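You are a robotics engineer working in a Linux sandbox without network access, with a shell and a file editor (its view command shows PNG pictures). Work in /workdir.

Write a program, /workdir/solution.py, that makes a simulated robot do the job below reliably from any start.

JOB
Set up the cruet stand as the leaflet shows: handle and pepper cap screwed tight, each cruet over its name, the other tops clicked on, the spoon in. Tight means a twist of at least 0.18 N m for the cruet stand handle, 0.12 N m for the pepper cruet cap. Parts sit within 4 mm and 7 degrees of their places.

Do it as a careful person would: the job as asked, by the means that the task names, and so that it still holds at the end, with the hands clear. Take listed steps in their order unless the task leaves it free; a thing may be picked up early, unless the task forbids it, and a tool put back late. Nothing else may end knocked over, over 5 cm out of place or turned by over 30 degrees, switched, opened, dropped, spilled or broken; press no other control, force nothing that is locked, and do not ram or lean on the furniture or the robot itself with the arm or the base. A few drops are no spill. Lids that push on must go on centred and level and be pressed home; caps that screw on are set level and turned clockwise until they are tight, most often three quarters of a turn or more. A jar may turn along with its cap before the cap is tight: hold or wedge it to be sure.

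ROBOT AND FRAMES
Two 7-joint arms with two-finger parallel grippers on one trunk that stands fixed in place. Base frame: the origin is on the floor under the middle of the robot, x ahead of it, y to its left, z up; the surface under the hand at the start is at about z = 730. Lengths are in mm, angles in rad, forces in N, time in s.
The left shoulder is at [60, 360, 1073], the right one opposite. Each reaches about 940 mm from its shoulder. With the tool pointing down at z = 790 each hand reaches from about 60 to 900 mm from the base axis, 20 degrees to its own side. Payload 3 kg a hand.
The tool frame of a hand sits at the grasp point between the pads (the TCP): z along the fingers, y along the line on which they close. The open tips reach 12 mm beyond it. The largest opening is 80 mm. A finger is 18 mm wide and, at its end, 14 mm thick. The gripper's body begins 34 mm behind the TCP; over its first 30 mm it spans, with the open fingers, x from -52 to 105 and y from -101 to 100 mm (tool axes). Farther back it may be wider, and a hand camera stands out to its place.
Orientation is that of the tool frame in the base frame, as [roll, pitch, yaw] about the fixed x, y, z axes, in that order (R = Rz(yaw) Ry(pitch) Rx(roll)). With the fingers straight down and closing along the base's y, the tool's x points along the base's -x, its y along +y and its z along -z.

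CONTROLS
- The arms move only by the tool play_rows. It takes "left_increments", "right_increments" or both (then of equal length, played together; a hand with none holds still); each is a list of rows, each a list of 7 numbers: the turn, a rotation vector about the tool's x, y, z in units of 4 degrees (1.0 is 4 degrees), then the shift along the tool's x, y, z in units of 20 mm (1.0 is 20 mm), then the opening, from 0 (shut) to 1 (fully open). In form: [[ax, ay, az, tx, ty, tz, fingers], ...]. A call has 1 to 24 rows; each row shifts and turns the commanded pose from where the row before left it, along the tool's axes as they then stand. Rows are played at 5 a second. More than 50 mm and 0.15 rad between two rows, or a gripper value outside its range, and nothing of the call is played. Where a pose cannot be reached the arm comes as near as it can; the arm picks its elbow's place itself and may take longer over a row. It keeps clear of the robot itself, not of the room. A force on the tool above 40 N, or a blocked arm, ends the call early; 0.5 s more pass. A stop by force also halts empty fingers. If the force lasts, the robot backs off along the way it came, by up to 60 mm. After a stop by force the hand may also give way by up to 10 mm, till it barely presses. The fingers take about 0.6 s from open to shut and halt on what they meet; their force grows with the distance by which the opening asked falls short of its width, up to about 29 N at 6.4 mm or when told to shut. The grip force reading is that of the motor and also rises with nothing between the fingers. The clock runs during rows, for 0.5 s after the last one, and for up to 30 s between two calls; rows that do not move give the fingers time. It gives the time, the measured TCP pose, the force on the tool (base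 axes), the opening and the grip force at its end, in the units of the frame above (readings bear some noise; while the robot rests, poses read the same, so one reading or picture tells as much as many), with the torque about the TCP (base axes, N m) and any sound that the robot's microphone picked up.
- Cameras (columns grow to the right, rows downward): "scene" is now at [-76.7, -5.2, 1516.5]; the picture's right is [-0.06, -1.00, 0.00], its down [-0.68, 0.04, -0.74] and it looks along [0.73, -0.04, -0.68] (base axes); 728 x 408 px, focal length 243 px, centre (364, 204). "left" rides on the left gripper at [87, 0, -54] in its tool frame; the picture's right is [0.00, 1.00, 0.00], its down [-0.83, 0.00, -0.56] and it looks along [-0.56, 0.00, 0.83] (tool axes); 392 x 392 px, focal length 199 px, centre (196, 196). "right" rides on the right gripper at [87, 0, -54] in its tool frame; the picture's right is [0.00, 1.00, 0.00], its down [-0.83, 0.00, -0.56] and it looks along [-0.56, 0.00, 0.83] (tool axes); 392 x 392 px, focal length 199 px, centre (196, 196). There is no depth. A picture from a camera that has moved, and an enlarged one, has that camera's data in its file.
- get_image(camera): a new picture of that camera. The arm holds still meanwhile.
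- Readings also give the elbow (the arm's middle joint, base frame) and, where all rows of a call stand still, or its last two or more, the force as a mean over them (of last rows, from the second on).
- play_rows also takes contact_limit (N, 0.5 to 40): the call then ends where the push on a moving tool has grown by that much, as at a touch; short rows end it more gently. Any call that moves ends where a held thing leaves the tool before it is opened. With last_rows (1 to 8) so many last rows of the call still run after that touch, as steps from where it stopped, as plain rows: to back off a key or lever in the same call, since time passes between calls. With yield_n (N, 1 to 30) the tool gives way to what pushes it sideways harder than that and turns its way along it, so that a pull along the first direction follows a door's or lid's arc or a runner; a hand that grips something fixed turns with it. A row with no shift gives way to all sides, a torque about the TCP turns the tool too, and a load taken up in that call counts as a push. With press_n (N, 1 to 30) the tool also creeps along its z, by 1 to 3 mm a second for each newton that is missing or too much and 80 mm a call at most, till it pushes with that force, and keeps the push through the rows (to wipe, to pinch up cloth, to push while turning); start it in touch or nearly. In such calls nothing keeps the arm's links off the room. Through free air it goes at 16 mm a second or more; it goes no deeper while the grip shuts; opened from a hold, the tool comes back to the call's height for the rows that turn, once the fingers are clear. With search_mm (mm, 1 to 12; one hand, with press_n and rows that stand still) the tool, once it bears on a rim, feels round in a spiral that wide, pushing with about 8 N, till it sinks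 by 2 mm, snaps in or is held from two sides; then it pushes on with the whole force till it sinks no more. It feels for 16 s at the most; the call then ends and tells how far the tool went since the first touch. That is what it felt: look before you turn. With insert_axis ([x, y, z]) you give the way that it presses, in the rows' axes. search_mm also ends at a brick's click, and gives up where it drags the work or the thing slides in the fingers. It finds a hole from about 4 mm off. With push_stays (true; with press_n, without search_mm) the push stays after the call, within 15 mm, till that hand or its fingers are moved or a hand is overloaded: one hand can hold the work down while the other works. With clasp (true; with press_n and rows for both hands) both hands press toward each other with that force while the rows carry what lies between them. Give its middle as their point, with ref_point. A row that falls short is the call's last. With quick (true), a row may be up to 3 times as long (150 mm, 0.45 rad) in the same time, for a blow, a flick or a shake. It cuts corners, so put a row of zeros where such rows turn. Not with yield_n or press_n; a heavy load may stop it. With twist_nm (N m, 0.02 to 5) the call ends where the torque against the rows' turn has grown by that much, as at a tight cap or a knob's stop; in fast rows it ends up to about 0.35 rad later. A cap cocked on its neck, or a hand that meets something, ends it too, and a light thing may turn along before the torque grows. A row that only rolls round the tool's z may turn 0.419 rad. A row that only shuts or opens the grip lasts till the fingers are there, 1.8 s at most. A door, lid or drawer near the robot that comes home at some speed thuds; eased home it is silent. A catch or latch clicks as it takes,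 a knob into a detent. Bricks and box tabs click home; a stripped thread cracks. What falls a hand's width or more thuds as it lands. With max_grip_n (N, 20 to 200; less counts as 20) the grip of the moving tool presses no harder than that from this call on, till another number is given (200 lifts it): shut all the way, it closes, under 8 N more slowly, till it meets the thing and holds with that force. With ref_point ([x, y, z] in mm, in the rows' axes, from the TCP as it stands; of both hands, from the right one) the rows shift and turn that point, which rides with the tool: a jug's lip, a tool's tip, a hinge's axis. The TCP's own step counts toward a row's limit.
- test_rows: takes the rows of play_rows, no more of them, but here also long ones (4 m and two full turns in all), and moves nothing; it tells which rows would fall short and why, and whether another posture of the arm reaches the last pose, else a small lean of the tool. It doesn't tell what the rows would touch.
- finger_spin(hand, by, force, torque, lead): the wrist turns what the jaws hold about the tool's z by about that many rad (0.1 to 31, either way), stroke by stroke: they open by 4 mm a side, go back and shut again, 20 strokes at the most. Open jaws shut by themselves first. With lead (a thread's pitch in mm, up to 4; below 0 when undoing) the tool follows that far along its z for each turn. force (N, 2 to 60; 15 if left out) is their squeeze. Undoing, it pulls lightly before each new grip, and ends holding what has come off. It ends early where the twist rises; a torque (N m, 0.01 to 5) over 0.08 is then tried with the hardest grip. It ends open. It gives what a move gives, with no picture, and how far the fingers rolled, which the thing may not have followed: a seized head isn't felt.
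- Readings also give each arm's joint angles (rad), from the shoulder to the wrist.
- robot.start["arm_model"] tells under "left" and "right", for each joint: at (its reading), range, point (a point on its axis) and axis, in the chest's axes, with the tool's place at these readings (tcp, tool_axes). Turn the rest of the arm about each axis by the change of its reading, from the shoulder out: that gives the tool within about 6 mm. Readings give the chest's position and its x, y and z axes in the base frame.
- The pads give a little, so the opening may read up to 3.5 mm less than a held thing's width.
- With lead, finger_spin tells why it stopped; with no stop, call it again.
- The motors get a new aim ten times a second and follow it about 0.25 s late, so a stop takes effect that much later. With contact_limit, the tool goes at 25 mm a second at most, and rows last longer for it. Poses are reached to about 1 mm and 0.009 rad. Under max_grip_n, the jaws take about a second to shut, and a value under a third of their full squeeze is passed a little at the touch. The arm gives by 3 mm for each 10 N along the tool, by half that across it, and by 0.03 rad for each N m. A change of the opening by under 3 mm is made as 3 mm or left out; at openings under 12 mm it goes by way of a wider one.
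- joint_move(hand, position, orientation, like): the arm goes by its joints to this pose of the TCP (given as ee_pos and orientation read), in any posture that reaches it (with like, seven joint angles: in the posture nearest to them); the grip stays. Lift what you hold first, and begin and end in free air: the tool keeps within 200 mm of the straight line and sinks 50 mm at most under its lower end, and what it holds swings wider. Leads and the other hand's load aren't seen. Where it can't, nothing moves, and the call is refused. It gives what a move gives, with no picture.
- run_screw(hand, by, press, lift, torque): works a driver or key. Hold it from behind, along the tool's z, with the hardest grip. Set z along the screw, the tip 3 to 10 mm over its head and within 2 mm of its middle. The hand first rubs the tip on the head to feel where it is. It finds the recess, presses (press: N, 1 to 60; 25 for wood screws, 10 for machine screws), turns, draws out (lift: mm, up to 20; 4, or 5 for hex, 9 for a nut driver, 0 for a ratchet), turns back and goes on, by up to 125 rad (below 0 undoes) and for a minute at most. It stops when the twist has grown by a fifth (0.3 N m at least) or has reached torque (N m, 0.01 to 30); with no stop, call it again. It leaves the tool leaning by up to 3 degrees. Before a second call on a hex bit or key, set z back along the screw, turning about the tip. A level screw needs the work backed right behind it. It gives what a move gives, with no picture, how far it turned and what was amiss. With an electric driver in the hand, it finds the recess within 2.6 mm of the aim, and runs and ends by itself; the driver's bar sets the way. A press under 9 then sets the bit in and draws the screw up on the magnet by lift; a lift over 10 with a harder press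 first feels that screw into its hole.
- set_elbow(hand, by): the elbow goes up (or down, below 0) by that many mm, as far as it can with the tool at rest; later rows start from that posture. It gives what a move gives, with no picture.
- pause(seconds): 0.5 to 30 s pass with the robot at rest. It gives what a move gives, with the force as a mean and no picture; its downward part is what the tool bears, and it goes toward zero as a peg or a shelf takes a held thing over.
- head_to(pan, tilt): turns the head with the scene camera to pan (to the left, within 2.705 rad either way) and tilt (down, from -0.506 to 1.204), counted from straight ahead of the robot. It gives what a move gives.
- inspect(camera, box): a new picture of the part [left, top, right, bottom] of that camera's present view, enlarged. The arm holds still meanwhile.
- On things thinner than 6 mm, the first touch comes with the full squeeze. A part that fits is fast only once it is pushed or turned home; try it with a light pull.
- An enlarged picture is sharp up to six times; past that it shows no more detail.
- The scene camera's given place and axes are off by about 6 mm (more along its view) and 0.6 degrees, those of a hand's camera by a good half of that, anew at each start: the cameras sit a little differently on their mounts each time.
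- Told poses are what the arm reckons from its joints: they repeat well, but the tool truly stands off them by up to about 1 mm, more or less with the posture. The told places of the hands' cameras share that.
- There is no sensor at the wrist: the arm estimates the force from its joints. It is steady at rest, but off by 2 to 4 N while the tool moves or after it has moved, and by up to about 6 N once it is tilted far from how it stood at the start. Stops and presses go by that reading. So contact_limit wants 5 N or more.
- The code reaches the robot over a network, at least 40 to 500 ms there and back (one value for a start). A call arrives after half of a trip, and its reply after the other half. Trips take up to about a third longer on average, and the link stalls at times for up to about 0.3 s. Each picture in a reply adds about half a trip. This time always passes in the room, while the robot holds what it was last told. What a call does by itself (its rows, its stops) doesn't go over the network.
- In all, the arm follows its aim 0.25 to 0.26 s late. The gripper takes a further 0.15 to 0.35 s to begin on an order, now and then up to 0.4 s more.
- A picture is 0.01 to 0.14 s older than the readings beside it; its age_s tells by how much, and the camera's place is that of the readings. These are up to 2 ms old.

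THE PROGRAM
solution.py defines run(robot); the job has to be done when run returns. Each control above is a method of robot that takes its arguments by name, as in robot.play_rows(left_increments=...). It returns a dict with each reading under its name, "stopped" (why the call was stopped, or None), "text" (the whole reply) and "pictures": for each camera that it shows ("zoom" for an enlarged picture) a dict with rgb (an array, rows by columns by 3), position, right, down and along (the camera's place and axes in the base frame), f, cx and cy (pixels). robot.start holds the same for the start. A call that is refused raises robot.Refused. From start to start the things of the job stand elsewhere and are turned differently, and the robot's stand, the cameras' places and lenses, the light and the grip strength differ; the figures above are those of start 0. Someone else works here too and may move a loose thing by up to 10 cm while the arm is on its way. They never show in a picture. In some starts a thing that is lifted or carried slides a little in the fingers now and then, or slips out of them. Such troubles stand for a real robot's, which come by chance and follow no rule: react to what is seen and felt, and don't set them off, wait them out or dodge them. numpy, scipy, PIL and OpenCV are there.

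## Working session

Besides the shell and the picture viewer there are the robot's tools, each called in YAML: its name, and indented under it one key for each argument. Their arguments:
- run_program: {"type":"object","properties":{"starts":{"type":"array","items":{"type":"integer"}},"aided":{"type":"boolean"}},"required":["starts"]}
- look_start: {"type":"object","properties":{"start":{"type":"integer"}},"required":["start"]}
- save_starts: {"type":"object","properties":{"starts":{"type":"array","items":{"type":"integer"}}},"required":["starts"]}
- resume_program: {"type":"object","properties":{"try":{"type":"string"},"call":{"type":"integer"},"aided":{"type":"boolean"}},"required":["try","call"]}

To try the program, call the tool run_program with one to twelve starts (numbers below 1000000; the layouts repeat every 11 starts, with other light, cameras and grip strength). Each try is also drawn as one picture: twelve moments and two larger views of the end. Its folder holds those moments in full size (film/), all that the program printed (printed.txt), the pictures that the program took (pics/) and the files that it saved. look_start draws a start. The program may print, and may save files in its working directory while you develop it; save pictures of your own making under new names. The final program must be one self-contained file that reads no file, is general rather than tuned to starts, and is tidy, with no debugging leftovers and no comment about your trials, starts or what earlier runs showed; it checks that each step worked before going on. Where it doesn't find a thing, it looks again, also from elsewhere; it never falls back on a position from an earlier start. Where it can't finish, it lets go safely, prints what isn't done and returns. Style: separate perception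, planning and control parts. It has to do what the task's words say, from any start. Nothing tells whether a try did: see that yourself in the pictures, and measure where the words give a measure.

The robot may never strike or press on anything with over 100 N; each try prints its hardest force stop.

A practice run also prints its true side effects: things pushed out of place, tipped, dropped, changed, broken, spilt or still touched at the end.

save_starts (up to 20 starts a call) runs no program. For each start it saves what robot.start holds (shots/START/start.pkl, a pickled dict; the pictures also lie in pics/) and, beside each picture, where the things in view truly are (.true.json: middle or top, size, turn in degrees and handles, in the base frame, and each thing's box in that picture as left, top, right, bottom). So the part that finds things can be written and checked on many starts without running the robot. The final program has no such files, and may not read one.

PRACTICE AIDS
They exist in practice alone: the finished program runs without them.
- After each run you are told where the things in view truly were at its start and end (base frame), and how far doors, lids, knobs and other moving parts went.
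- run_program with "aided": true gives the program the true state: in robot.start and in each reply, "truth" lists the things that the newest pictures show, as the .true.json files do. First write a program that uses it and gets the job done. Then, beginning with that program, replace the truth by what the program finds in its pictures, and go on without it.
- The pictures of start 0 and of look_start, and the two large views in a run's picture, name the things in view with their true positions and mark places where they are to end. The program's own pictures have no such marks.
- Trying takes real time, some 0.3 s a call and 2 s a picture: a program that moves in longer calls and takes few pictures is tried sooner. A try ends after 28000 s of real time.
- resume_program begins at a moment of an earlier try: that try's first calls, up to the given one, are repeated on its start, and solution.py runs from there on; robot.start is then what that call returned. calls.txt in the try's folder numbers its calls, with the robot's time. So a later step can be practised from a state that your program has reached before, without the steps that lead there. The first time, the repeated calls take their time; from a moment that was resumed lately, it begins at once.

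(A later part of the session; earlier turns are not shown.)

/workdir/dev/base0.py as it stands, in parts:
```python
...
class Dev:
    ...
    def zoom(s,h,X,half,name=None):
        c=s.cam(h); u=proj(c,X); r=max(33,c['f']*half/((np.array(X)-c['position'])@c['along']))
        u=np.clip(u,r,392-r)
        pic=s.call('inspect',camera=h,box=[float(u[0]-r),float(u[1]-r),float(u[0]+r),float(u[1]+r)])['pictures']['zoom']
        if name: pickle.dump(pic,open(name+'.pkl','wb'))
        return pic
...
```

View /workdir/runs/046_start145/film.png

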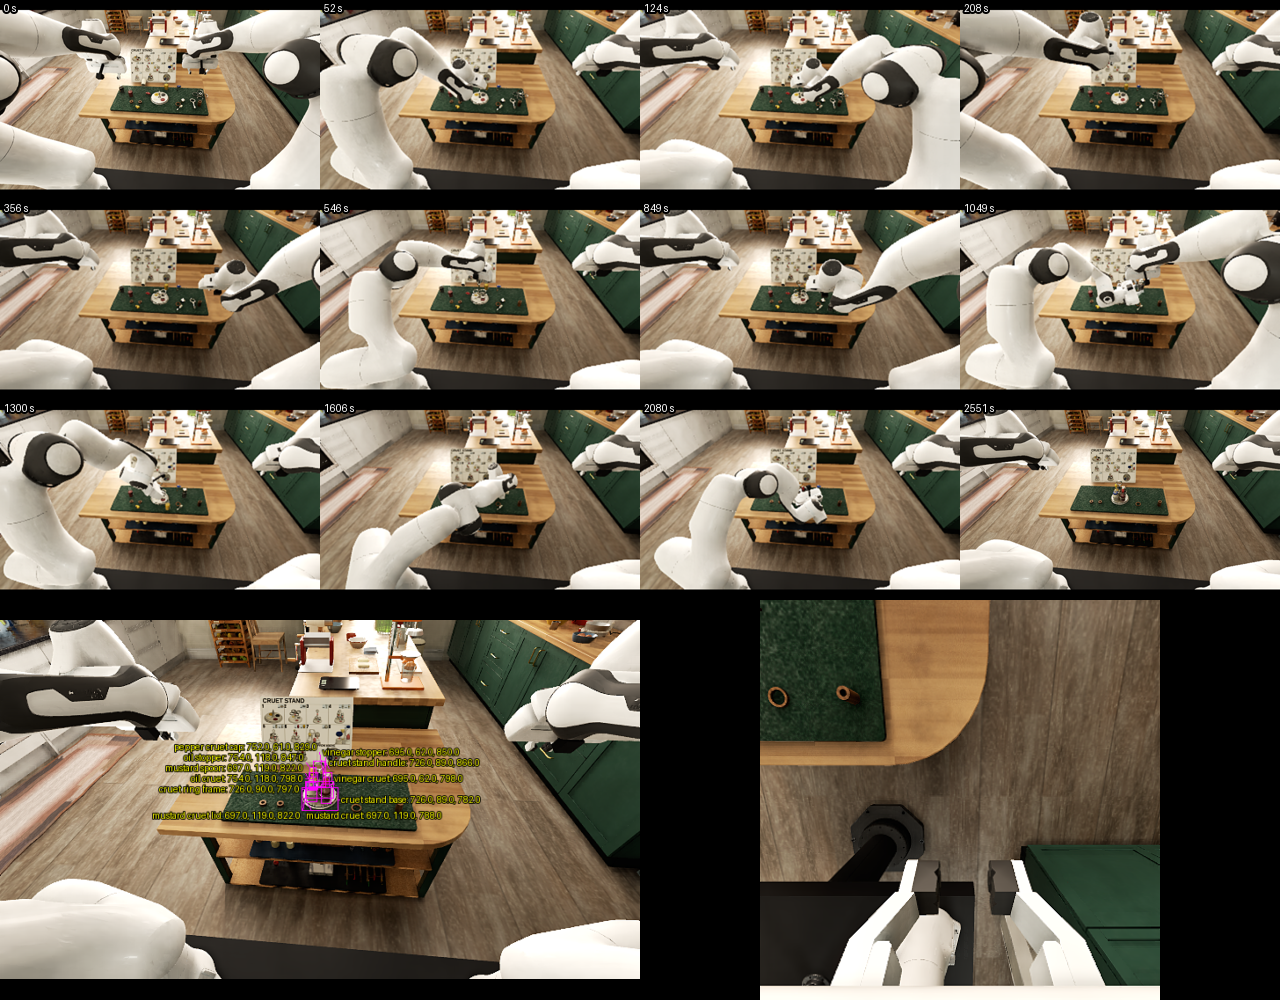

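run_program:
  starts: [147,148,149,150,151,152]

```text
start 147: the program ran to its end; ended at 2020 s after 1073 calls; force stops 0; side effects: none; picture: runs/047_start147/film.png
truly, at the start (base frame, mm): cruet stand base middle [745.0, 40.0, 782.0], turned -90.0 degrees; cruet ring frame middle [816.0, -262.0, 752.0], turned 103.0 degrees; oil cruet middle [953.0, 232.0, 754.0], turned 96.0 degrees; vinegar cruet middle [682.0, 349.0, 784.0], turned 145.0 degrees; pepper cruet middle [780.0, 463.0, 749.0], turned -180.0 degrees; mustard cruet middle [797.0, 233.0, 774.0], turned 47.0 degrees; mustard spoon middle [621.0, -177.0, 751.0], turned 74.0 degrees; cruet stand handle middle [870.0, -158.0, 749.0], turned 50.0 degrees; oil stopper middle [622.0, 340.0, 752.0], turned 64.0 degrees; vinegar stopper middle [789.0, 175.0, 752.0], turned 51.0 degrees; pepper cruet cap middle [702.0, -302.0, 755.0], turned 164.0 degrees; mustard cruet lid middle [756.0, -146.0, 750.0], turned 144.0 degrees; green baize board middle [745.0, 40.0, 758.0], turned -90.0 degrees
truly, at the end (base frame, mm): cruet stand base middle [745.0, 39.0, 782.0], turned -93.0 degrees; cruet ring frame middle [744.0, 39.0, 797.0], turned 87.0 degrees; oil cruet middle [774.0, 67.0, 798.0], turned 45.0 degrees; vinegar cruet middle [713.0, 11.0, 798.0], turned 108.0 degrees; pepper cruet middle [771.0, 10.0, 791.0], turned -114.0 degrees; mustard cruet middle [717.0, 68.0, 788.0], turned 24.0 degrees; mustard spoon middle [718.0, 69.0, 822.0], turned 97.0 degrees; cruet stand handle middle [745.0, 39.0, 866.0], turned 96.0 degrees; oil stopper middle [774.0, 67.0, 847.0], turned 61.0 degrees; vinegar stopper middle [713.0, 11.0, 850.0], turned -126.0 degrees; pepper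 cruet cap middle [771.0, 10.0, 829.0], turned 79.0 degrees; mustard cruet lid middle [717.0, 68.0, 822.0], turned 68.0 degrees

start 148: the program ran to its end; ended at 2043 s after 1123 calls; force stops 0; side effects: none; picture: runs/047_start148/film.png
truly, at the start (base frame, mm): cruet stand base middle [736.0, 112.0, 782.0], turned -89.0 degrees; cruet ring frame middle [851.0, -201.0, 752.0], turned 49.0 degrees; oil cruet middle [849.0, 112.0, 784.0], turned -95.0 degrees; vinegar cruet middle [664.0, 443.0, 784.0], turned 152.0 degrees; pepper cruet middle [875.0, 393.0, 777.0], turned -122.0 degrees; mustard cruet middle [852.0, 240.0, 774.0], turned -42.0 degrees; mustard spoon middle [726.0, -219.0, 751.0], turned -131.0 degrees; cruet stand handle middle [643.0, -57.0, 749.0], turned 7.0 degrees; oil stopper middle [613.0, 178.0, 752.0], turned -160.0 degrees; vinegar stopper middle [738.0, 219.0, 752.0], turned 2.0 degrees; pepper cruet cap middle [632.0, -174.0, 755.0], turned 50.0 degrees; mustard cruet lid middle [774.0, -34.0, 750.0], turned 54.0 degrees; green baize board middle [736.0, 112.0, 758.0], turned -89.0 degrees
truly, at the end (base frame, mm): cruet stand base middle [737.0, 110.0, 782.0], turned -91.0 degrees; cruet ring frame middle [736.0, 110.0, 797.0], turned 89.0 degrees; oil cruet middle [765.0, 138.0, 798.0], turned -138.0 degrees; vinegar cruet middle [709.0, 82.0, 798.0], turned 106.0 degrees; pepper cruet middle [764.0, 80.0, 791.0], turned -69.0 degrees; mustard cruet middle [708.0, 140.0, 788.0], turned -43.0 degrees; mustard spoon middle [708.0, 140.0, 822.0], turned 59.0 degrees; cruet stand handle middle [737.0, 110.0, 866.0], turned 101.0 degrees; oil stopper middle [765.0, 138.0, 847.0], turned 66.0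 degrees; vinegar stopper middle [709.0, 82.0, 850.0], turned -113.0 degrees; pepper cruet cap middle [764.0, 80.0, 829.0], turned -26.0 degrees; mustard cruet lid middle [708.0, 140.0, 822.0], turned -67.0 degrees

start 149: the program ran to its end; ended at 2654 s after 1481 calls; force stops 0; side effects: cr spoon on the floor; picture: runs/047_start149/film.png
truly, at the start (base frame, mm): cruet stand base middle [745.0, 40.0, 782.0], turned -90.0 degrees; cruet ring frame middle [863.0, -224.0, 752.0], turned 160.0 degrees; oil cruet middle [796.0, 218.0, 784.0], turned -117.0 degrees; vinegar cruet middle [647.0, 344.0, 784.0], turned 23.0 degrees; pepper cruet middle [821.0, 473.0, 748.0], turned -3.0 degrees; mustard cruet middle [882.0, 240.0, 774.0], turned 25.0 degrees; mustard spoon middle [747.0, -134.0, 756.0], turned 143.0 degrees; cruet stand handle middle [761.0, -128.0, 749.0], turned 92.0 degrees; oil stopper middle [637.0, 178.0, 752.0], turned 84.0 degrees; vinegar stopper middle [715.0, 162.0, 752.0], turned 29.0 degrees; pepper cruet cap middle [715.0, -221.0, 755.0], turned 51.0 degrees; mustard cruet lid middle [624.0, -150.0, 750.0], turned -78.0 degrees; green baize board middle [745.0, 40.0, 758.0], turned -90.0 degrees
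truly, at the end (base frame, mm): cruet stand base middle [748.0, -41.0, 782.0], turned -94.0 degrees; cruet ring frame middle [748.0, -41.0, 797.0], turned 176.0 degrees; oil cruet middle [779.0, -14.0, 798.0], turned -135.0 degrees; vinegar cruet middle [718.0, -68.0, 798.0], turned -29.0 degrees; pepper cruet middle [774.0, -71.0, 791.0], turned 59.0 degrees; mustard cruet middle [722.0, -11.0, 788.0], turned 7.0 degrees; cruet stand handle middle [748.0, -41.0, 866.0], turned 102.0 degrees; oil stopper middle [779.0, -14.0, 847.0], turned 78.0 degrees; vinegar stopper middle [718.0, -68.0, 850.0], turned -130.0 degrees; pepper cruet cap middle [774.0, -71.0, 829.0], turned -4.0 degrees; mustard cruet lid middle [722.0, -11.0, 822.0], turned -66.0 degrees
While trying to mount the frame: the right hand lost what it held.
While trying to mount the spoon: the right hand lost what it held.
While trying to mount the spoon: the spoon is no longer where it was.
While trying to mount the spoon: the spoon is no longer where it was.
While trying to mount the spoon: the spoon was not found.
While trying to mount the spoon: the spoon was not found.
While trying to mount the spoon: the stand did not follow the hand.
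Not done: mount the spoon; check the stand

start 150: the program ran to its end; ended at 1978 s after 1055 calls; force stops 0; side effects: none; picture: runs/047_start150/film.png
truly, at the start (base frame, mm): cruet stand base middle [745.0, 40.0, 782.0], turned -90.0 degrees; cruet ring frame middle [871.0, -182.0, 752.0], turned -95.0 degrees; oil cruet middle [872.0, 253.0, 784.0], turned 96.0 degrees; vinegar cruet middle [746.0, 315.0, 784.0], turned -170.0 degrees; pepper cruet middle [795.0, 234.0, 777.0], turned 60.0 degrees; mustard cruet middle [890.0, 96.0, 774.0], turned -70.0 degrees; mustard spoon middle [632.0, -273.0, 751.0], turned -107.0 degrees; cruet stand handle middle [614.0, -200.0, 749.0], turned -92.0 degrees; oil stopper middle [629.0, -2.0, 752.0], turned -21.0 degrees; vinegar stopper middle [714.0, 192.0, 752.0], turned -1.0 degrees; pepper cruet cap middle [720.0, -305.0, 755.0], turned 131.0 degrees; mustard cruet lid middle [686.0, -226.0, 750.0], turned -138.0 degrees; green baize board middle [745.0, 40.0, 758.0], turned -90.0 degrees
truly, at the end (base frame, mm): cruet stand base middle [745.0, 38.0, 782.0], turned -84.0 degrees; cruet ring frame middle [745.0, 37.0, 797.0], turned -85.0 degrees; oil cruet middle [770.0, 69.0, 798.0], turned 45.0 degrees; vinegar cruet middle [720.0, 7.0, 798.0], turned 164.0 degrees; pepper cruet middle [777.0, 12.0, 791.0], turned 138.0 degrees; mustard cruet middle [714.0, 63.0, 788.0], turned -24.0 degrees; mustard spoon middle [713.0, 63.0, 822.0], turned 70.0 degrees; cruet stand handle middle [745.0, 38.0, 866.0], turned 87.0 degrees; oil stopper middle [770.0, 69.0, 847.0], turned 75.0 degrees; vinegar stopper middle [720.0, 7.0, 850.0], turned 179.0 degrees; pepper cruet cap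 middle [777.0, 12.0, 829.0], turned 47.0 degrees; mustard cruet lid middle [714.0, 63.0, 822.0], turned -86.0 degrees

start 151: the program ran to its end; ended at 2332 s after 1168 calls; force stops 0; side effects: none; picture: runs/047_start151/film.png
truly, at the start (base frame, mm): cruet stand base middle [745.0, 40.0, 782.0], turned -90.0 degrees; cruet ring frame middle [785.0, -186.0, 752.0], turned 174.0 degrees; oil cruet middle [798.0, 400.0, 784.0], turned 116.0 degrees; vinegar cruet middle [543.0, 227.0, 747.0], turned -95.0 degrees; pepper cruet middle [884.0, 44.0, 777.0], turned 126.0 degrees; mustard cruet middle [880.0, 380.0, 774.0], turned 82.0 degrees; mustard spoon middle [674.0, -162.0, 751.0], turned -155.0 degrees; cruet stand handle middle [617.0, -270.0, 749.0], turned 150.0 degrees; oil stopper middle [731.0, 363.0, 752.0], turned -85.0 degrees; vinegar stopper middle [716.0, 197.0, 752.0], turned 9.0 degrees; pepper cruet cap middle [738.0, -315.0, 755.0], turned -105.0 degrees; mustard cruet lid middle [626.0, -128.0, 750.0], turned 78.0 degrees; green baize board middle [745.0, 40.0, 758.0], turned -90.0 degrees
truly, at the end (base frame, mm): cruet stand base middle [744.0, 41.0, 782.0], turned -91.0 degrees; cruet ring frame middle [743.0, 41.0, 797.0], turned 178.0 degrees; oil cruet middle [772.0, 69.0, 798.0], turned 86.0 degrees; vinegar cruet middle [714.0, 14.0, 798.0], turned 143.0 degrees; pepper cruet middle [770.0, 13.0, 791.0], turned -167.0 degrees; mustard cruet middle [715.0, 70.0, 788.0], turned 52.0 degrees; mustard spoon middle [674.0, -161.0, 751.0], turned -155.0 degrees; cruet stand handle middle [744.0, 41.0, 866.0], turned 87.0 degrees; oil stopper middle [741.0, 549.0, 741.0], turned 77.0 degrees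; vinegar stopper middle [625.0, 220.0, 752.0], turned -173.0 degrees; pepper cruet cap middle [770.0, 13.0, 829.0], turned 178.0 degrees; mustard cruet lid middle [626.0, -128.0, 750.0], turned 78.0 degrees
While trying to mount the oil stopper: the left hand lost what it held.
While trying to mount the oil stopper: the left hand lost what it held.
While trying to mount the handle: no way was found to handle the handle.
While trying to mount the handle: no way was found to handle the handle.
While trying to mount the handle: no way was found to handle the handle.
While trying to mount the handle: no way was found to handle the handle.
While trying to mount the handle: no way was found to handle the handle.
While trying to mount the handle: no way was found to handle the handle.
Not done: mount the handle; tighten the handle; mount the oil stopper; click the oil stopper on; mount the vinegar stopper; click the vinegar stopper on; mount the mustard lid; click the mustard lid on; mount the spoon; check the stand

start 152: the program ran to its end; ended at 2473 s after 1481 calls; force stops 0; side effects: none; picture: runs/047_start152/film.png
truly, at the start (base frame, mm): cruet stand base middle [746.0, -86.0, 782.0], turned -89.0 degrees; cruet ring frame middle [855.0, -362.0, 752.0], turned -162.0 degrees; oil cruet middle [793.0, 221.0, 784.0], turned 104.0 degrees; vinegar cruet middle [537.0, -10.0, 749.0], turned 90.0 degrees; pepper cruet middle [885.0, 81.0, 777.0], turned -5.0 degrees; mustard cruet middle [887.0, 242.0, 774.0], turned -154.0 degrees; mustard spoon middle [635.0, -260.0, 751.0], turned -76.0 degrees; cruet stand handle middle [640.0, -408.0, 749.0], turned 173.0 degrees; oil stopper middle [622.0, 164.0, 752.0], turned -102.0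 degrees; vinegar stopper middle [752.0, 30.0, 752.0], turned 2.0 degrees; pepper cruet cap middle [739.0, -318.0, 755.0], turned -18.0 degrees; mustard cruet lid middle [687.0, -237.0, 751.0], turned -89.0 degrees; green baize board middle [746.0, -86.0, 758.0], turned -89.0 degrees
truly, at the end (base frame, mm): cruet stand base middle [747.0, -87.0, 782.0], turned -91.0 degrees; cruet ring frame middle [747.0, -88.0, 797.0], turned 180.0 degrees; oil cruet middle [776.0, -60.0, 798.0], turned 99.0 degrees; vinegar cruet middle [717.0, -116.0, 798.0], turned 36.0 degrees; pepper cruet middle [776.0, -117.0, 791.0], turned -145.0 degrees; mustard cruet middle [719.0, -59.0, 788.0], turned 166.0 degrees; mustard spoon middle [719.0, -60.0, 822.0], turned 101.0 degrees; cruet stand handle middle [747.0, -87.0, 866.0], turned 100.0 degrees; oil stopper middle [776.0, -60.0, 847.0], turned 83.0 degrees; vinegar stopper middle [717.0, -116.0, 850.0], turned -171.0 degrees; pepper cruet cap middle [776.0, -117.0, 829.0], turned 52.0 degrees; mustard cruet lid middle [719.0, -59.0, 822.0], turned 66.0 degrees
While trying to mount the handle: the base is no longer where it was.
While trying to mount the handle: the handle does not sit in its place.
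While trying to mount the handle: the handle was not found.
While trying to mount the handle: the handle lies otherwise than it seemed.
```

```bash
cd /workdir; cat tmp/rep133.py | head -40; ls runs/047_start151/pics | wc -l; ls runs/047_start151/pics | tail -4; cat runs/047_start151/pics/$(ls runs/047_start151/pics | grep json | tail -1); tail -5 runs/047_start151/calls.txt; grep -v "play_rows$\|pause$\|inspect$\|joint_move$\|test_rows$" runs/047_start151/calls.txt | head; cat mont.py; cat dev/lib.py
```

```text
import sys; sys.path.insert(0,'dev'); from lib import *
g=load(); globals().update(g)
import time
st=pickle.load(open('runs/041_start133/state268.pkl','rb'))
s=Scene(); vars(s).update(st['scene']); P=Planner(st['start'])
h=s.poses['handle']; c=s.centre('handle'); print(c, heading(h[:3,2]))
new=turn(UP,48-heading(h[:3,2]),c)@h; new=shift(856-c[0],116-c[1],0)@new; s.poses['handle']=new
print(s.centre('handle'), {n:s.centre(n).round() for n in s.poses})
part=s.parts['handle']; stations=[seat_station(part,s.poses['base'],s.centre('base'))]
def count(name,ign=()):
    gr,src=P.departure(name,s,s.obstacles(name,*ign)); return {h:int(np.isfinite(a.cost).sum()) for h,a in src.items()}
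t=time.time()
print('handle',count('handle'),'w/o mustard',count('handle',['mustard cruet']),'w/o stand',count('handle',['base','frame']),'w/o both',count('handle',['base','frame','mustard cruet']),'w/o leaflet',count('handle',['leaflet','mustard cruet']))
print('mustard',count('mustard cruet'),count('mustard cruet',['handle']),count('mustard cruet',['base','frame']),count('mustard cruet',['leaflet']))
print(P.transfer('handle',s,stations,['mustard cruet']) is not None, P.clearing('mustard cruet',s,s.centre('handle'),s.centre('base')) is not None, time.time()-t)
410
987_zoom.json
987_zoom.png
994_zoom.json
994_zoom.png
{"position": [639.3, 290.5, 1071.6], "right": [0.0002, -1.0, -0.0054], "down": [-0.9993, -0.0004, 0.037], "along": [-0.037, 0.0053, -0.9993], "f": 385.6, "cx": 289.6, "cy": 256.0, "age_s": 0.089}1163 2318.5 s pause
1164 2318.7 s inspect
1165 2327.8 s play_rows
1166 2330.4 s joint_move
1167 2331.6 s pause
625 1147.1 s finger_spin
#!/usr/bin/env python3
"""mont.py out cols scale files...  (rotate hand pictures with env ROT=1)"""
import sys, os, cv2, numpy as np
out, cols, sc = sys.argv[1], int(sys.argv[2]), float(sys.argv[3])
ims=[]
for f in sys.argv[4:]:
    im=cv2.imread(f)
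    if os.environ.get('ROT') and im.shape[0]==im.shape[1]: im=im[::-1,::-1].copy()
    im=cv2.resize(im,None,fx=sc,fy=sc,interpolation=cv2.INTER_CUBIC if sc>1 else cv2.INTER_AREA)
    p=f.split('/')
    lab=os.path.basename(f)[:-4] if not os.environ.get('LONG') else '/'.join(p[-3:])[:-4].replace('/pics','')
    cv2.putText(im,lab,(3,12),0,0.42,(0,0,0),3); cv2.putText(im,lab,(3,12),0,0.42,(0,255,255),1)
    ims.append(im)
h=max(i.shape[0] for i in ims); w=max(i.shape[1] for i in ims)
rows=(len(ims)+cols-1)//cols
M=np.zeros((rows*h,cols*w,3),np.uint8)
for k,i in enumerate(ims):
    r,c=divmod(k,cols); M[r*h:r*h+i.shape[0],c*w:c*w+i.shape[1]]=i
cv2.imwrite(out,M)
import pickle,glob,sys,time,os
def load(*names):
    g={'__name__':'sol'}
    src=''.join(open(f).read() for f in sorted(glob.glob('/workdir/src/[a-y]_*.py')) if not names or os.path.basename(f)[0] in names)
    open('/workdir/tmp/joined.py','w').write(src)
    exec(compile(src,'/workdir/tmp/joined.py','exec'),g); return g
import numpy as np, cv2
np.set_printoptions(suppress=True,linewidth=200,precision=2)
TRUE={'base':'cruet stand base','frame':'cruet ring frame','handle':'cruet stand handle','pepper cap':'pepper cruet cap','mustard lid':'mustard cruet lid','spoon':'mustard spoon','board':'green baize board','leaflet':'cruet stand leaflet'}
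def tname(n): return TRUE.get(n,n)
def overlay(g,view,bodies,about=None,rad=None,size=392,others=()):
    im=np.clip(view.rgb*view.camera.gain,0,255).astype(np.uint8)[...,::-1]
    if about is None: c=view.size/2; h=view.size[0]/2
    else:
        c,sc=view.project(about); h=rad*sc
    k=size/(2*h); M=np.array([[k,0,-(c[0]-h-0.5)*k-0.5],[0,k,-(c[1]-h-0.5)*k-0.5]])
    im=cv2.warpAffine(im,M,(size,size),flags=cv2.INTER_CUBIC)
    for b in bodies:
        L=view.visible_outline(b,[o for o in others if o is not b])
        uv=(view.project(g['carry'](b.pose,L.point))[0]-(c-h))*k
        for (u,v),col in zip(uv,L.inside):
            if 0<=u<size and 0<=v<size: im[max(int(v-.5),0):int(v+1.5),max(int(u-.5),0):int(u+1.5)]=(255,255,0) if col==10 else (255,0,255)
    return im
def sheet(ims,cols,path='/workdir/tmp/a.png'):
    ims=list(ims)
    while len(ims)%cols: ims.append(ims[0]*0)
    cv2.imwrite(path,np.vstack([np.hstack(ims[i:i+cols]) for i in range(0,len(ims),cols)]))
def label(im,t):
    im=np.ascontiguousarray(im); cv2.putText(im,t,(3,12),0,0.42,(0,0,0),3); cv2.putText(im,t,(3,12),0,0.42,(0,255,255),1); return im
PAL=np.array([(0,255,255),(0,0,255),(0,0,0),(90,90,90),(0,0,0),(255,255,255),(255,0,0),(0,0,0),(30,90,150),(0,90,0),(0,0,0)],float)
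def classes(g,view):
    return (g['colour_shares'](view.rgb*view.camera.gain)@PAL).clip(0,255).astype(np.uint8)
def views_of(g,s):
    d=pickle.load(open(f'/workdir/data/{s}.pkl','rb')); cams={}; V=[]
    for v in d['views']:
        cam=cams.setdefault(v['hand'],g['Camera'](v['pic'],v['tool']))
        w=g['View'](cam,v['pic'],v['tool'],v['opening']); w.tag=v['tag']; w.hand=v['hand']; V.append(w)
    return d['truth'],cams,V
def true_pose(g,T,n,guess=None):
    t=T[tname(n)]; sh=g['PARTS'][n].shape
    if t['tilt']<3: R=g['turn'](g['UP'],t['yaw'])
    else: R=g['placed'](guess,(0,0,0))
    P=g['placed'](R,np.array(t['centre'],float)-g['carry'](R,sh.centre))
    if t['tilt']<3: P[2,3]=741.7
    return P
```

```bash
cd /workdir && ls runs/047_start151/pics/*zoom.png | sed 's/.*\///; s/_zoom.png//' | sort -n | tr '\n' ' ' | tail -c 330; echo; cat > dev/pm.sh <<'E'
#!/bin/bash
# pm.sh run from to cols scale : montage of a run's zoom pictures
d=$(ls -d /workdir/runs/*$1* | tail -1)
fs=$(for n in $(ls $d/pics/*zoom.png | sed 's/.*\///; s/_zoom.png//' | sort -n); do if [ $((10#$n)) -ge $2 ] && [ $((10#$n)) -le $3 ]; then echo $d/pics/${n}_zoom.png; fi; done)
python /workdir/mont.py /workdir/tmp/a.png ${4:-5} ${5:-0.7} $fs
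E
chmod +x dev/pm.sh; dev/pm.sh 047_start151 880 1075 6 0.6
```

```text
13 916 923 926 933 940 946 950 957 968 972 979 987 994 1001 1005 1007 1009 1011 1015 1017 1019 1021 1028 1030 1032 1034 1038 1040 1042 1044 1052 1056 1065 1068 1080 1084 1092 1096 1102 1106 1110 1114 1118 1122 1128 1133 1137 1141 1148 1152 1158 1162 1167 1171 1175 1179 1185 1189 1193 1197 1204 1208 1215 1219 1223 1227 1231 1235 
```

View /workdir/tmp/a.png

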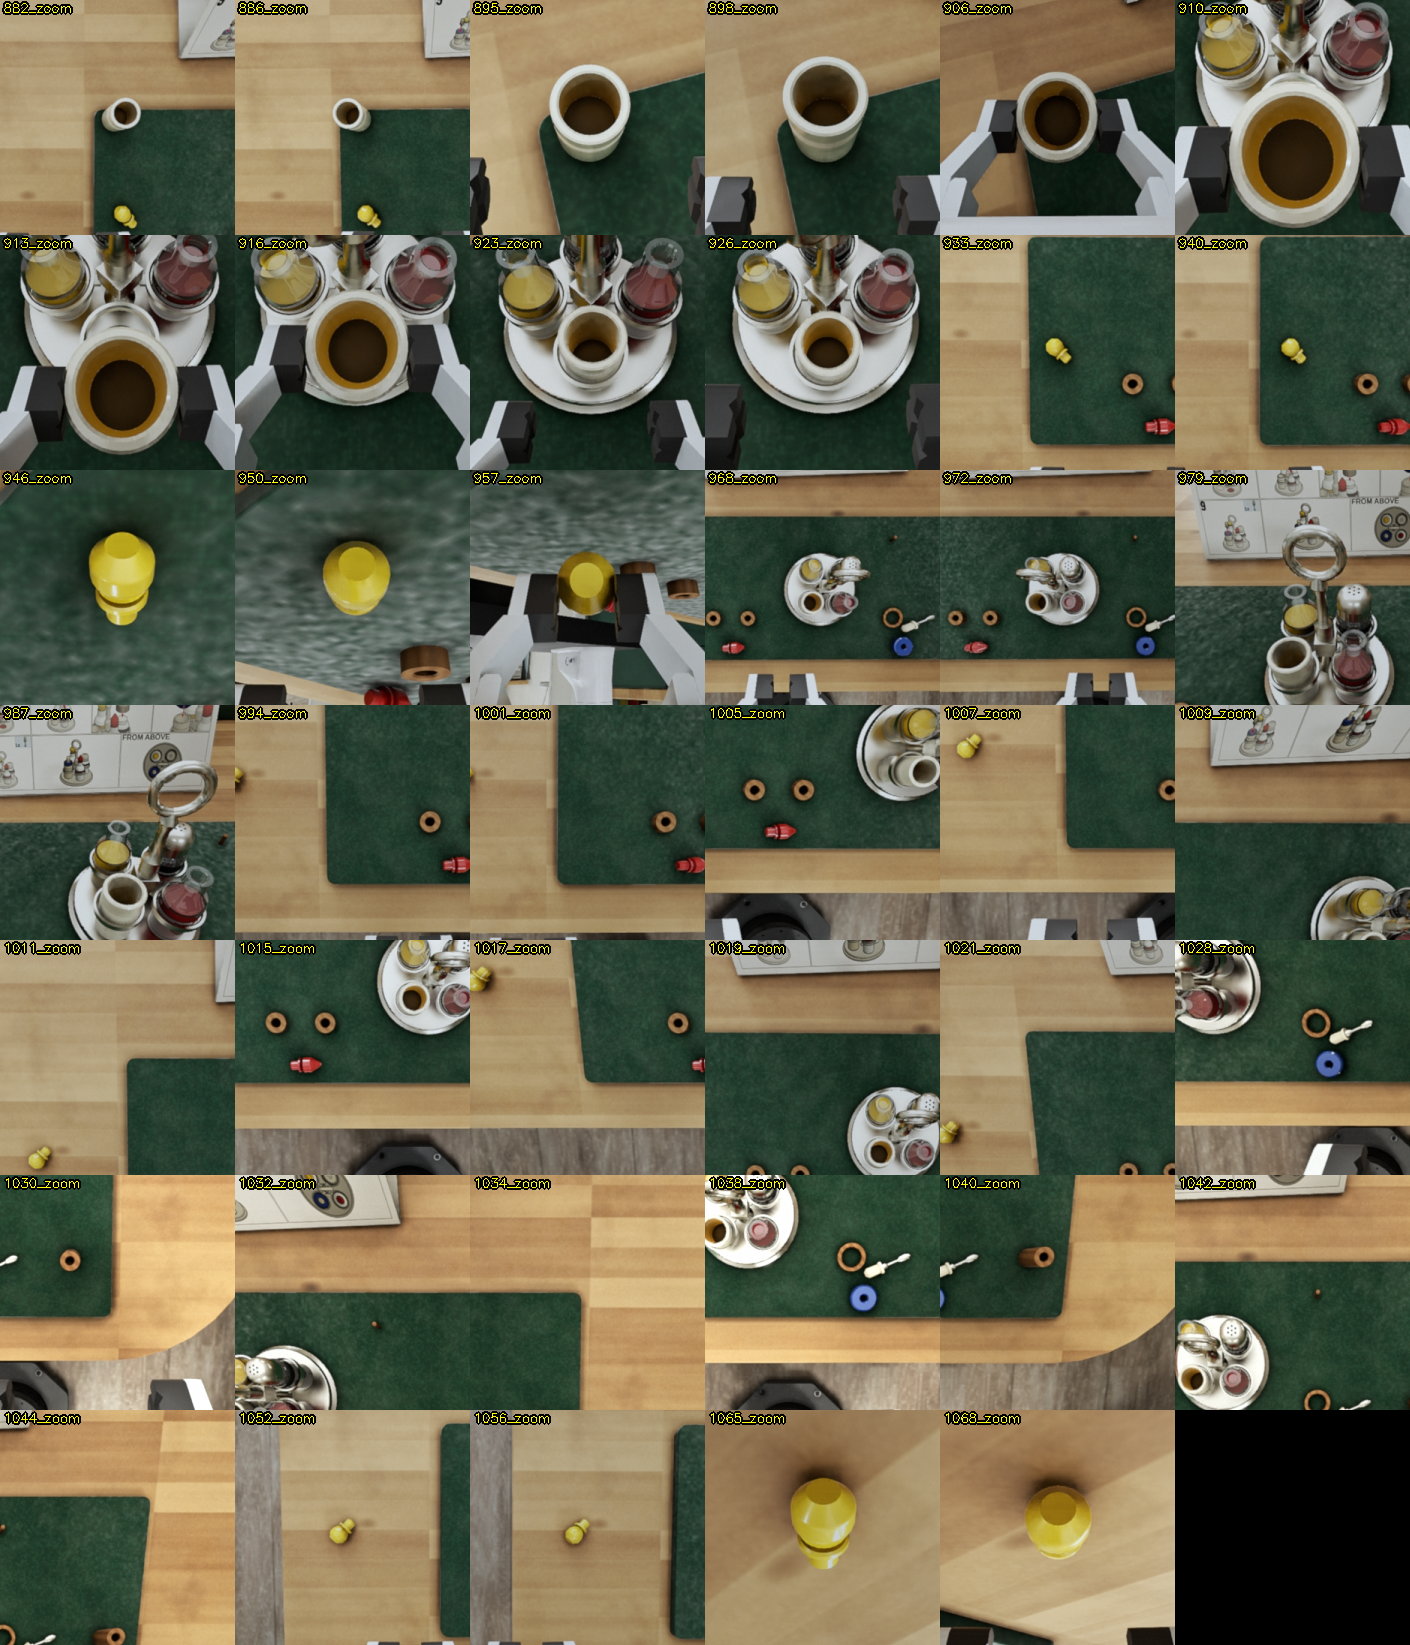

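```bash
cd /workdir && dev/pm.sh 047_start151 1080 1122 5 0.75
```

```text
(no output)
```

View /workdir/tmp/a.png

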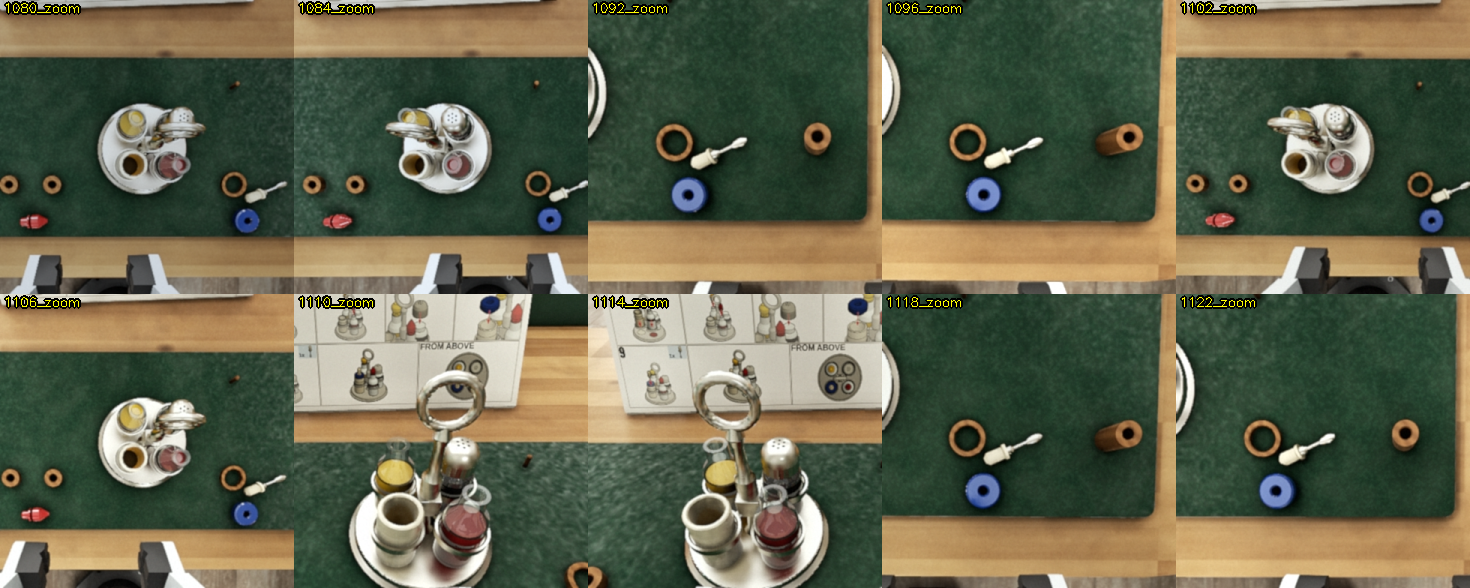

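```bash
cd /workdir && ls runs/047_start149/pics/*zoom.png | sed 's/.*\///; s/_zoom.png//' | sort -n | tr '\n' ' ' | tail -c 900; echo; dev/pm.sh 047_start149 1120 1215 6 0.6
```

```text
 673 677 686 689 696 704 707 710 717 720 727 731 740 743 750 754 757 760 766 769 773 777 789 792 799 803 806 809 816 819 830 834 840 843 850 871 874 877 884 887 894 898 908 911 918 922 925 928 937 940 947 951 958 961 968 972 975 978 987 990 997 1001 1012 1015 1022 1026 1029 1032 1040 1043 1050 1055 1061 1064 1071 1082 1086 1097 1101 1108 1112 1116 1123 1130 1134 1140 1147 1151 1155 1159 1166 1170 1174 1178 1183 1189 1193 1198 1202 1209 1213 1217 1219 1221 1223 1227 1229 1231 1233 1240 1242 1244 1246 1250 1252 1254 1256 1260 1267 1275 1277 1279 1281 1285 1287 1289 1291 1298 1300 1302 1304 1308 1310 1312 1314 1324 1328 1332 1336 1342 1346 1354 1358 1365 1369 1373 1375 1377 1379 1383 1385 1387 1389 1396 1398 1400 1402 1409 1411 1413 1415 1422 1424 1426 1428 1432 1434 1436 1438 1446 1448 1450 1452 1459 1461 1463 1465 1469 1473 1477 1481 1487 1491 1502 1506 1513 1517 1521 1525 1537 1540 1549 
```

View /workdir/tmp/a.png

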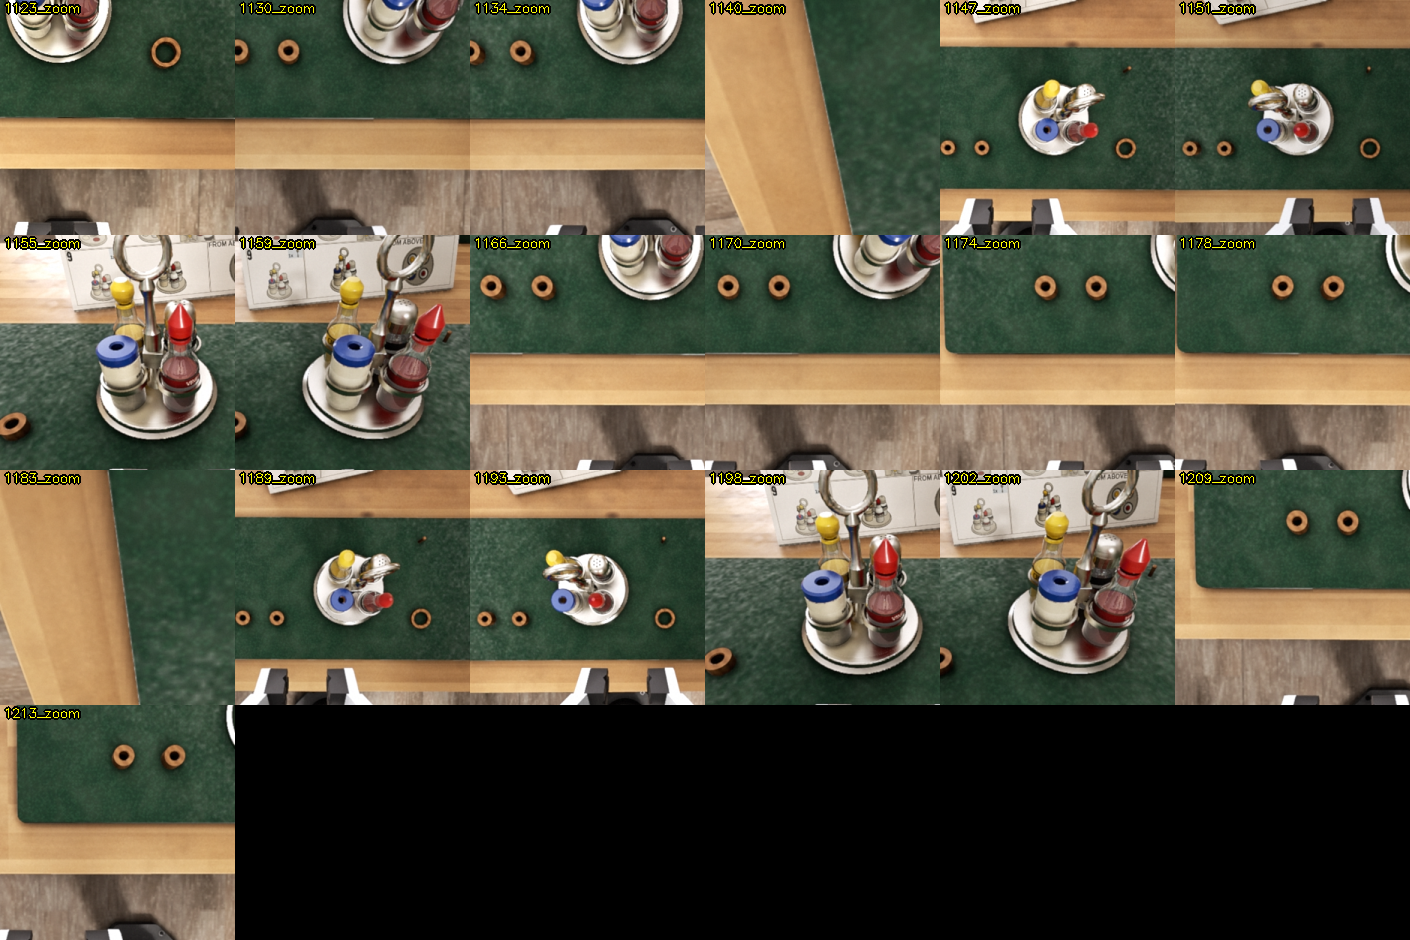

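```bash
cd /workdir && dev/pm.sh 047_start149 1050 1118 5 0.6; awk '$1>=1005 && $1<=1050' runs/047_start149/calls.txt | tr '\n' ';'; for n in 1064 1071 1082 1116 1123; do cut -c1-130 runs/047_start149/pics/${n}_zoom.json; echo; done
```

```text
1005 1738.5 s pause;1006 1738.8 s inspect;1007 1742.4 s play_rows;1008 1743.5 s pause;1009 1745.0 s play_rows;1010 1750.2 s play_rows;1011 1751.4 s play_rows;1012 1753.7 s joint_move;1013 1754.8 s pause;1014 1754.8 s test_rows;1015 1757.0 s play_rows;1016 1758.1 s pause;1017 1758.2 s inspect;1018 1758.3 s test_rows;1019 1760.6 s play_rows;1020 1761.7 s pause;1021 1761.8 s inspect;1022 1794.2 s play_rows;1023 1796.6 s joint_move;1024 1797.6 s pause;1025 1798.8 s play_rows;1026 1802.9 s joint_move;1027 1804.0 s pause;1028 1804.0 s test_rows;1029 1807.0 s play_rows;1030 1808.1 s pause;1031 1808.1 s inspect;1032 1808.2 s test_rows;1033 1810.2 s play_rows;1034 1811.3 s pause;1035 1811.3 s inspect;1036 1818.1 s play_rows;1037 1822.0 s joint_move;1038 1823.1 s pause;1039 1823.2 s test_rows;1040 1826.5 s play_rows;1041 1827.6 s pause;1042 1827.7 s inspect;1043 1827.8 s test_rows;1044 1830.2 s play_rows;1045 1831.2 s pause;1046 1831.3 s inspect;1047 1838.0 s test_rows;1048 1839.6 s play_rows;1049 1840.7 s pause;1050 1840.7 s inspect;{"position": [841.2, -210.8, 854.3], "right": [-0.5436, -0.8393, -0.0], "down": [-0.6495, 0.4207, 0.6334], "along": [-0.5315, 0.34

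{"position": [836.8, -208.0, 833.6], "right": [-0.5433, -0.8395, 0.0005], "down": [-0.6495, 0.4206, 0.6335], "along": [-0.532, 0.3

{"position": [700.3, -38.1, 1098.5], "right": [0.0023, -1.0, -0.0003], "down": [-0.9993, -0.0024, 0.0369], "along": [-0.0369, 0.00

{"position": [548.9, -121.3, 1068.1], "right": [-0.0015, -1.0, -0.0002], "down": [-0.9992, 0.0015, 0.0393], "along": [-0.0393, 0.0

{"position": [549.3, 36.2, 1068.5], "right": [0.0046, -1.0, 0.0005], "down": [-0.9992, -0.0046, 0.0384], "along": [-0.0384, -0.000
```

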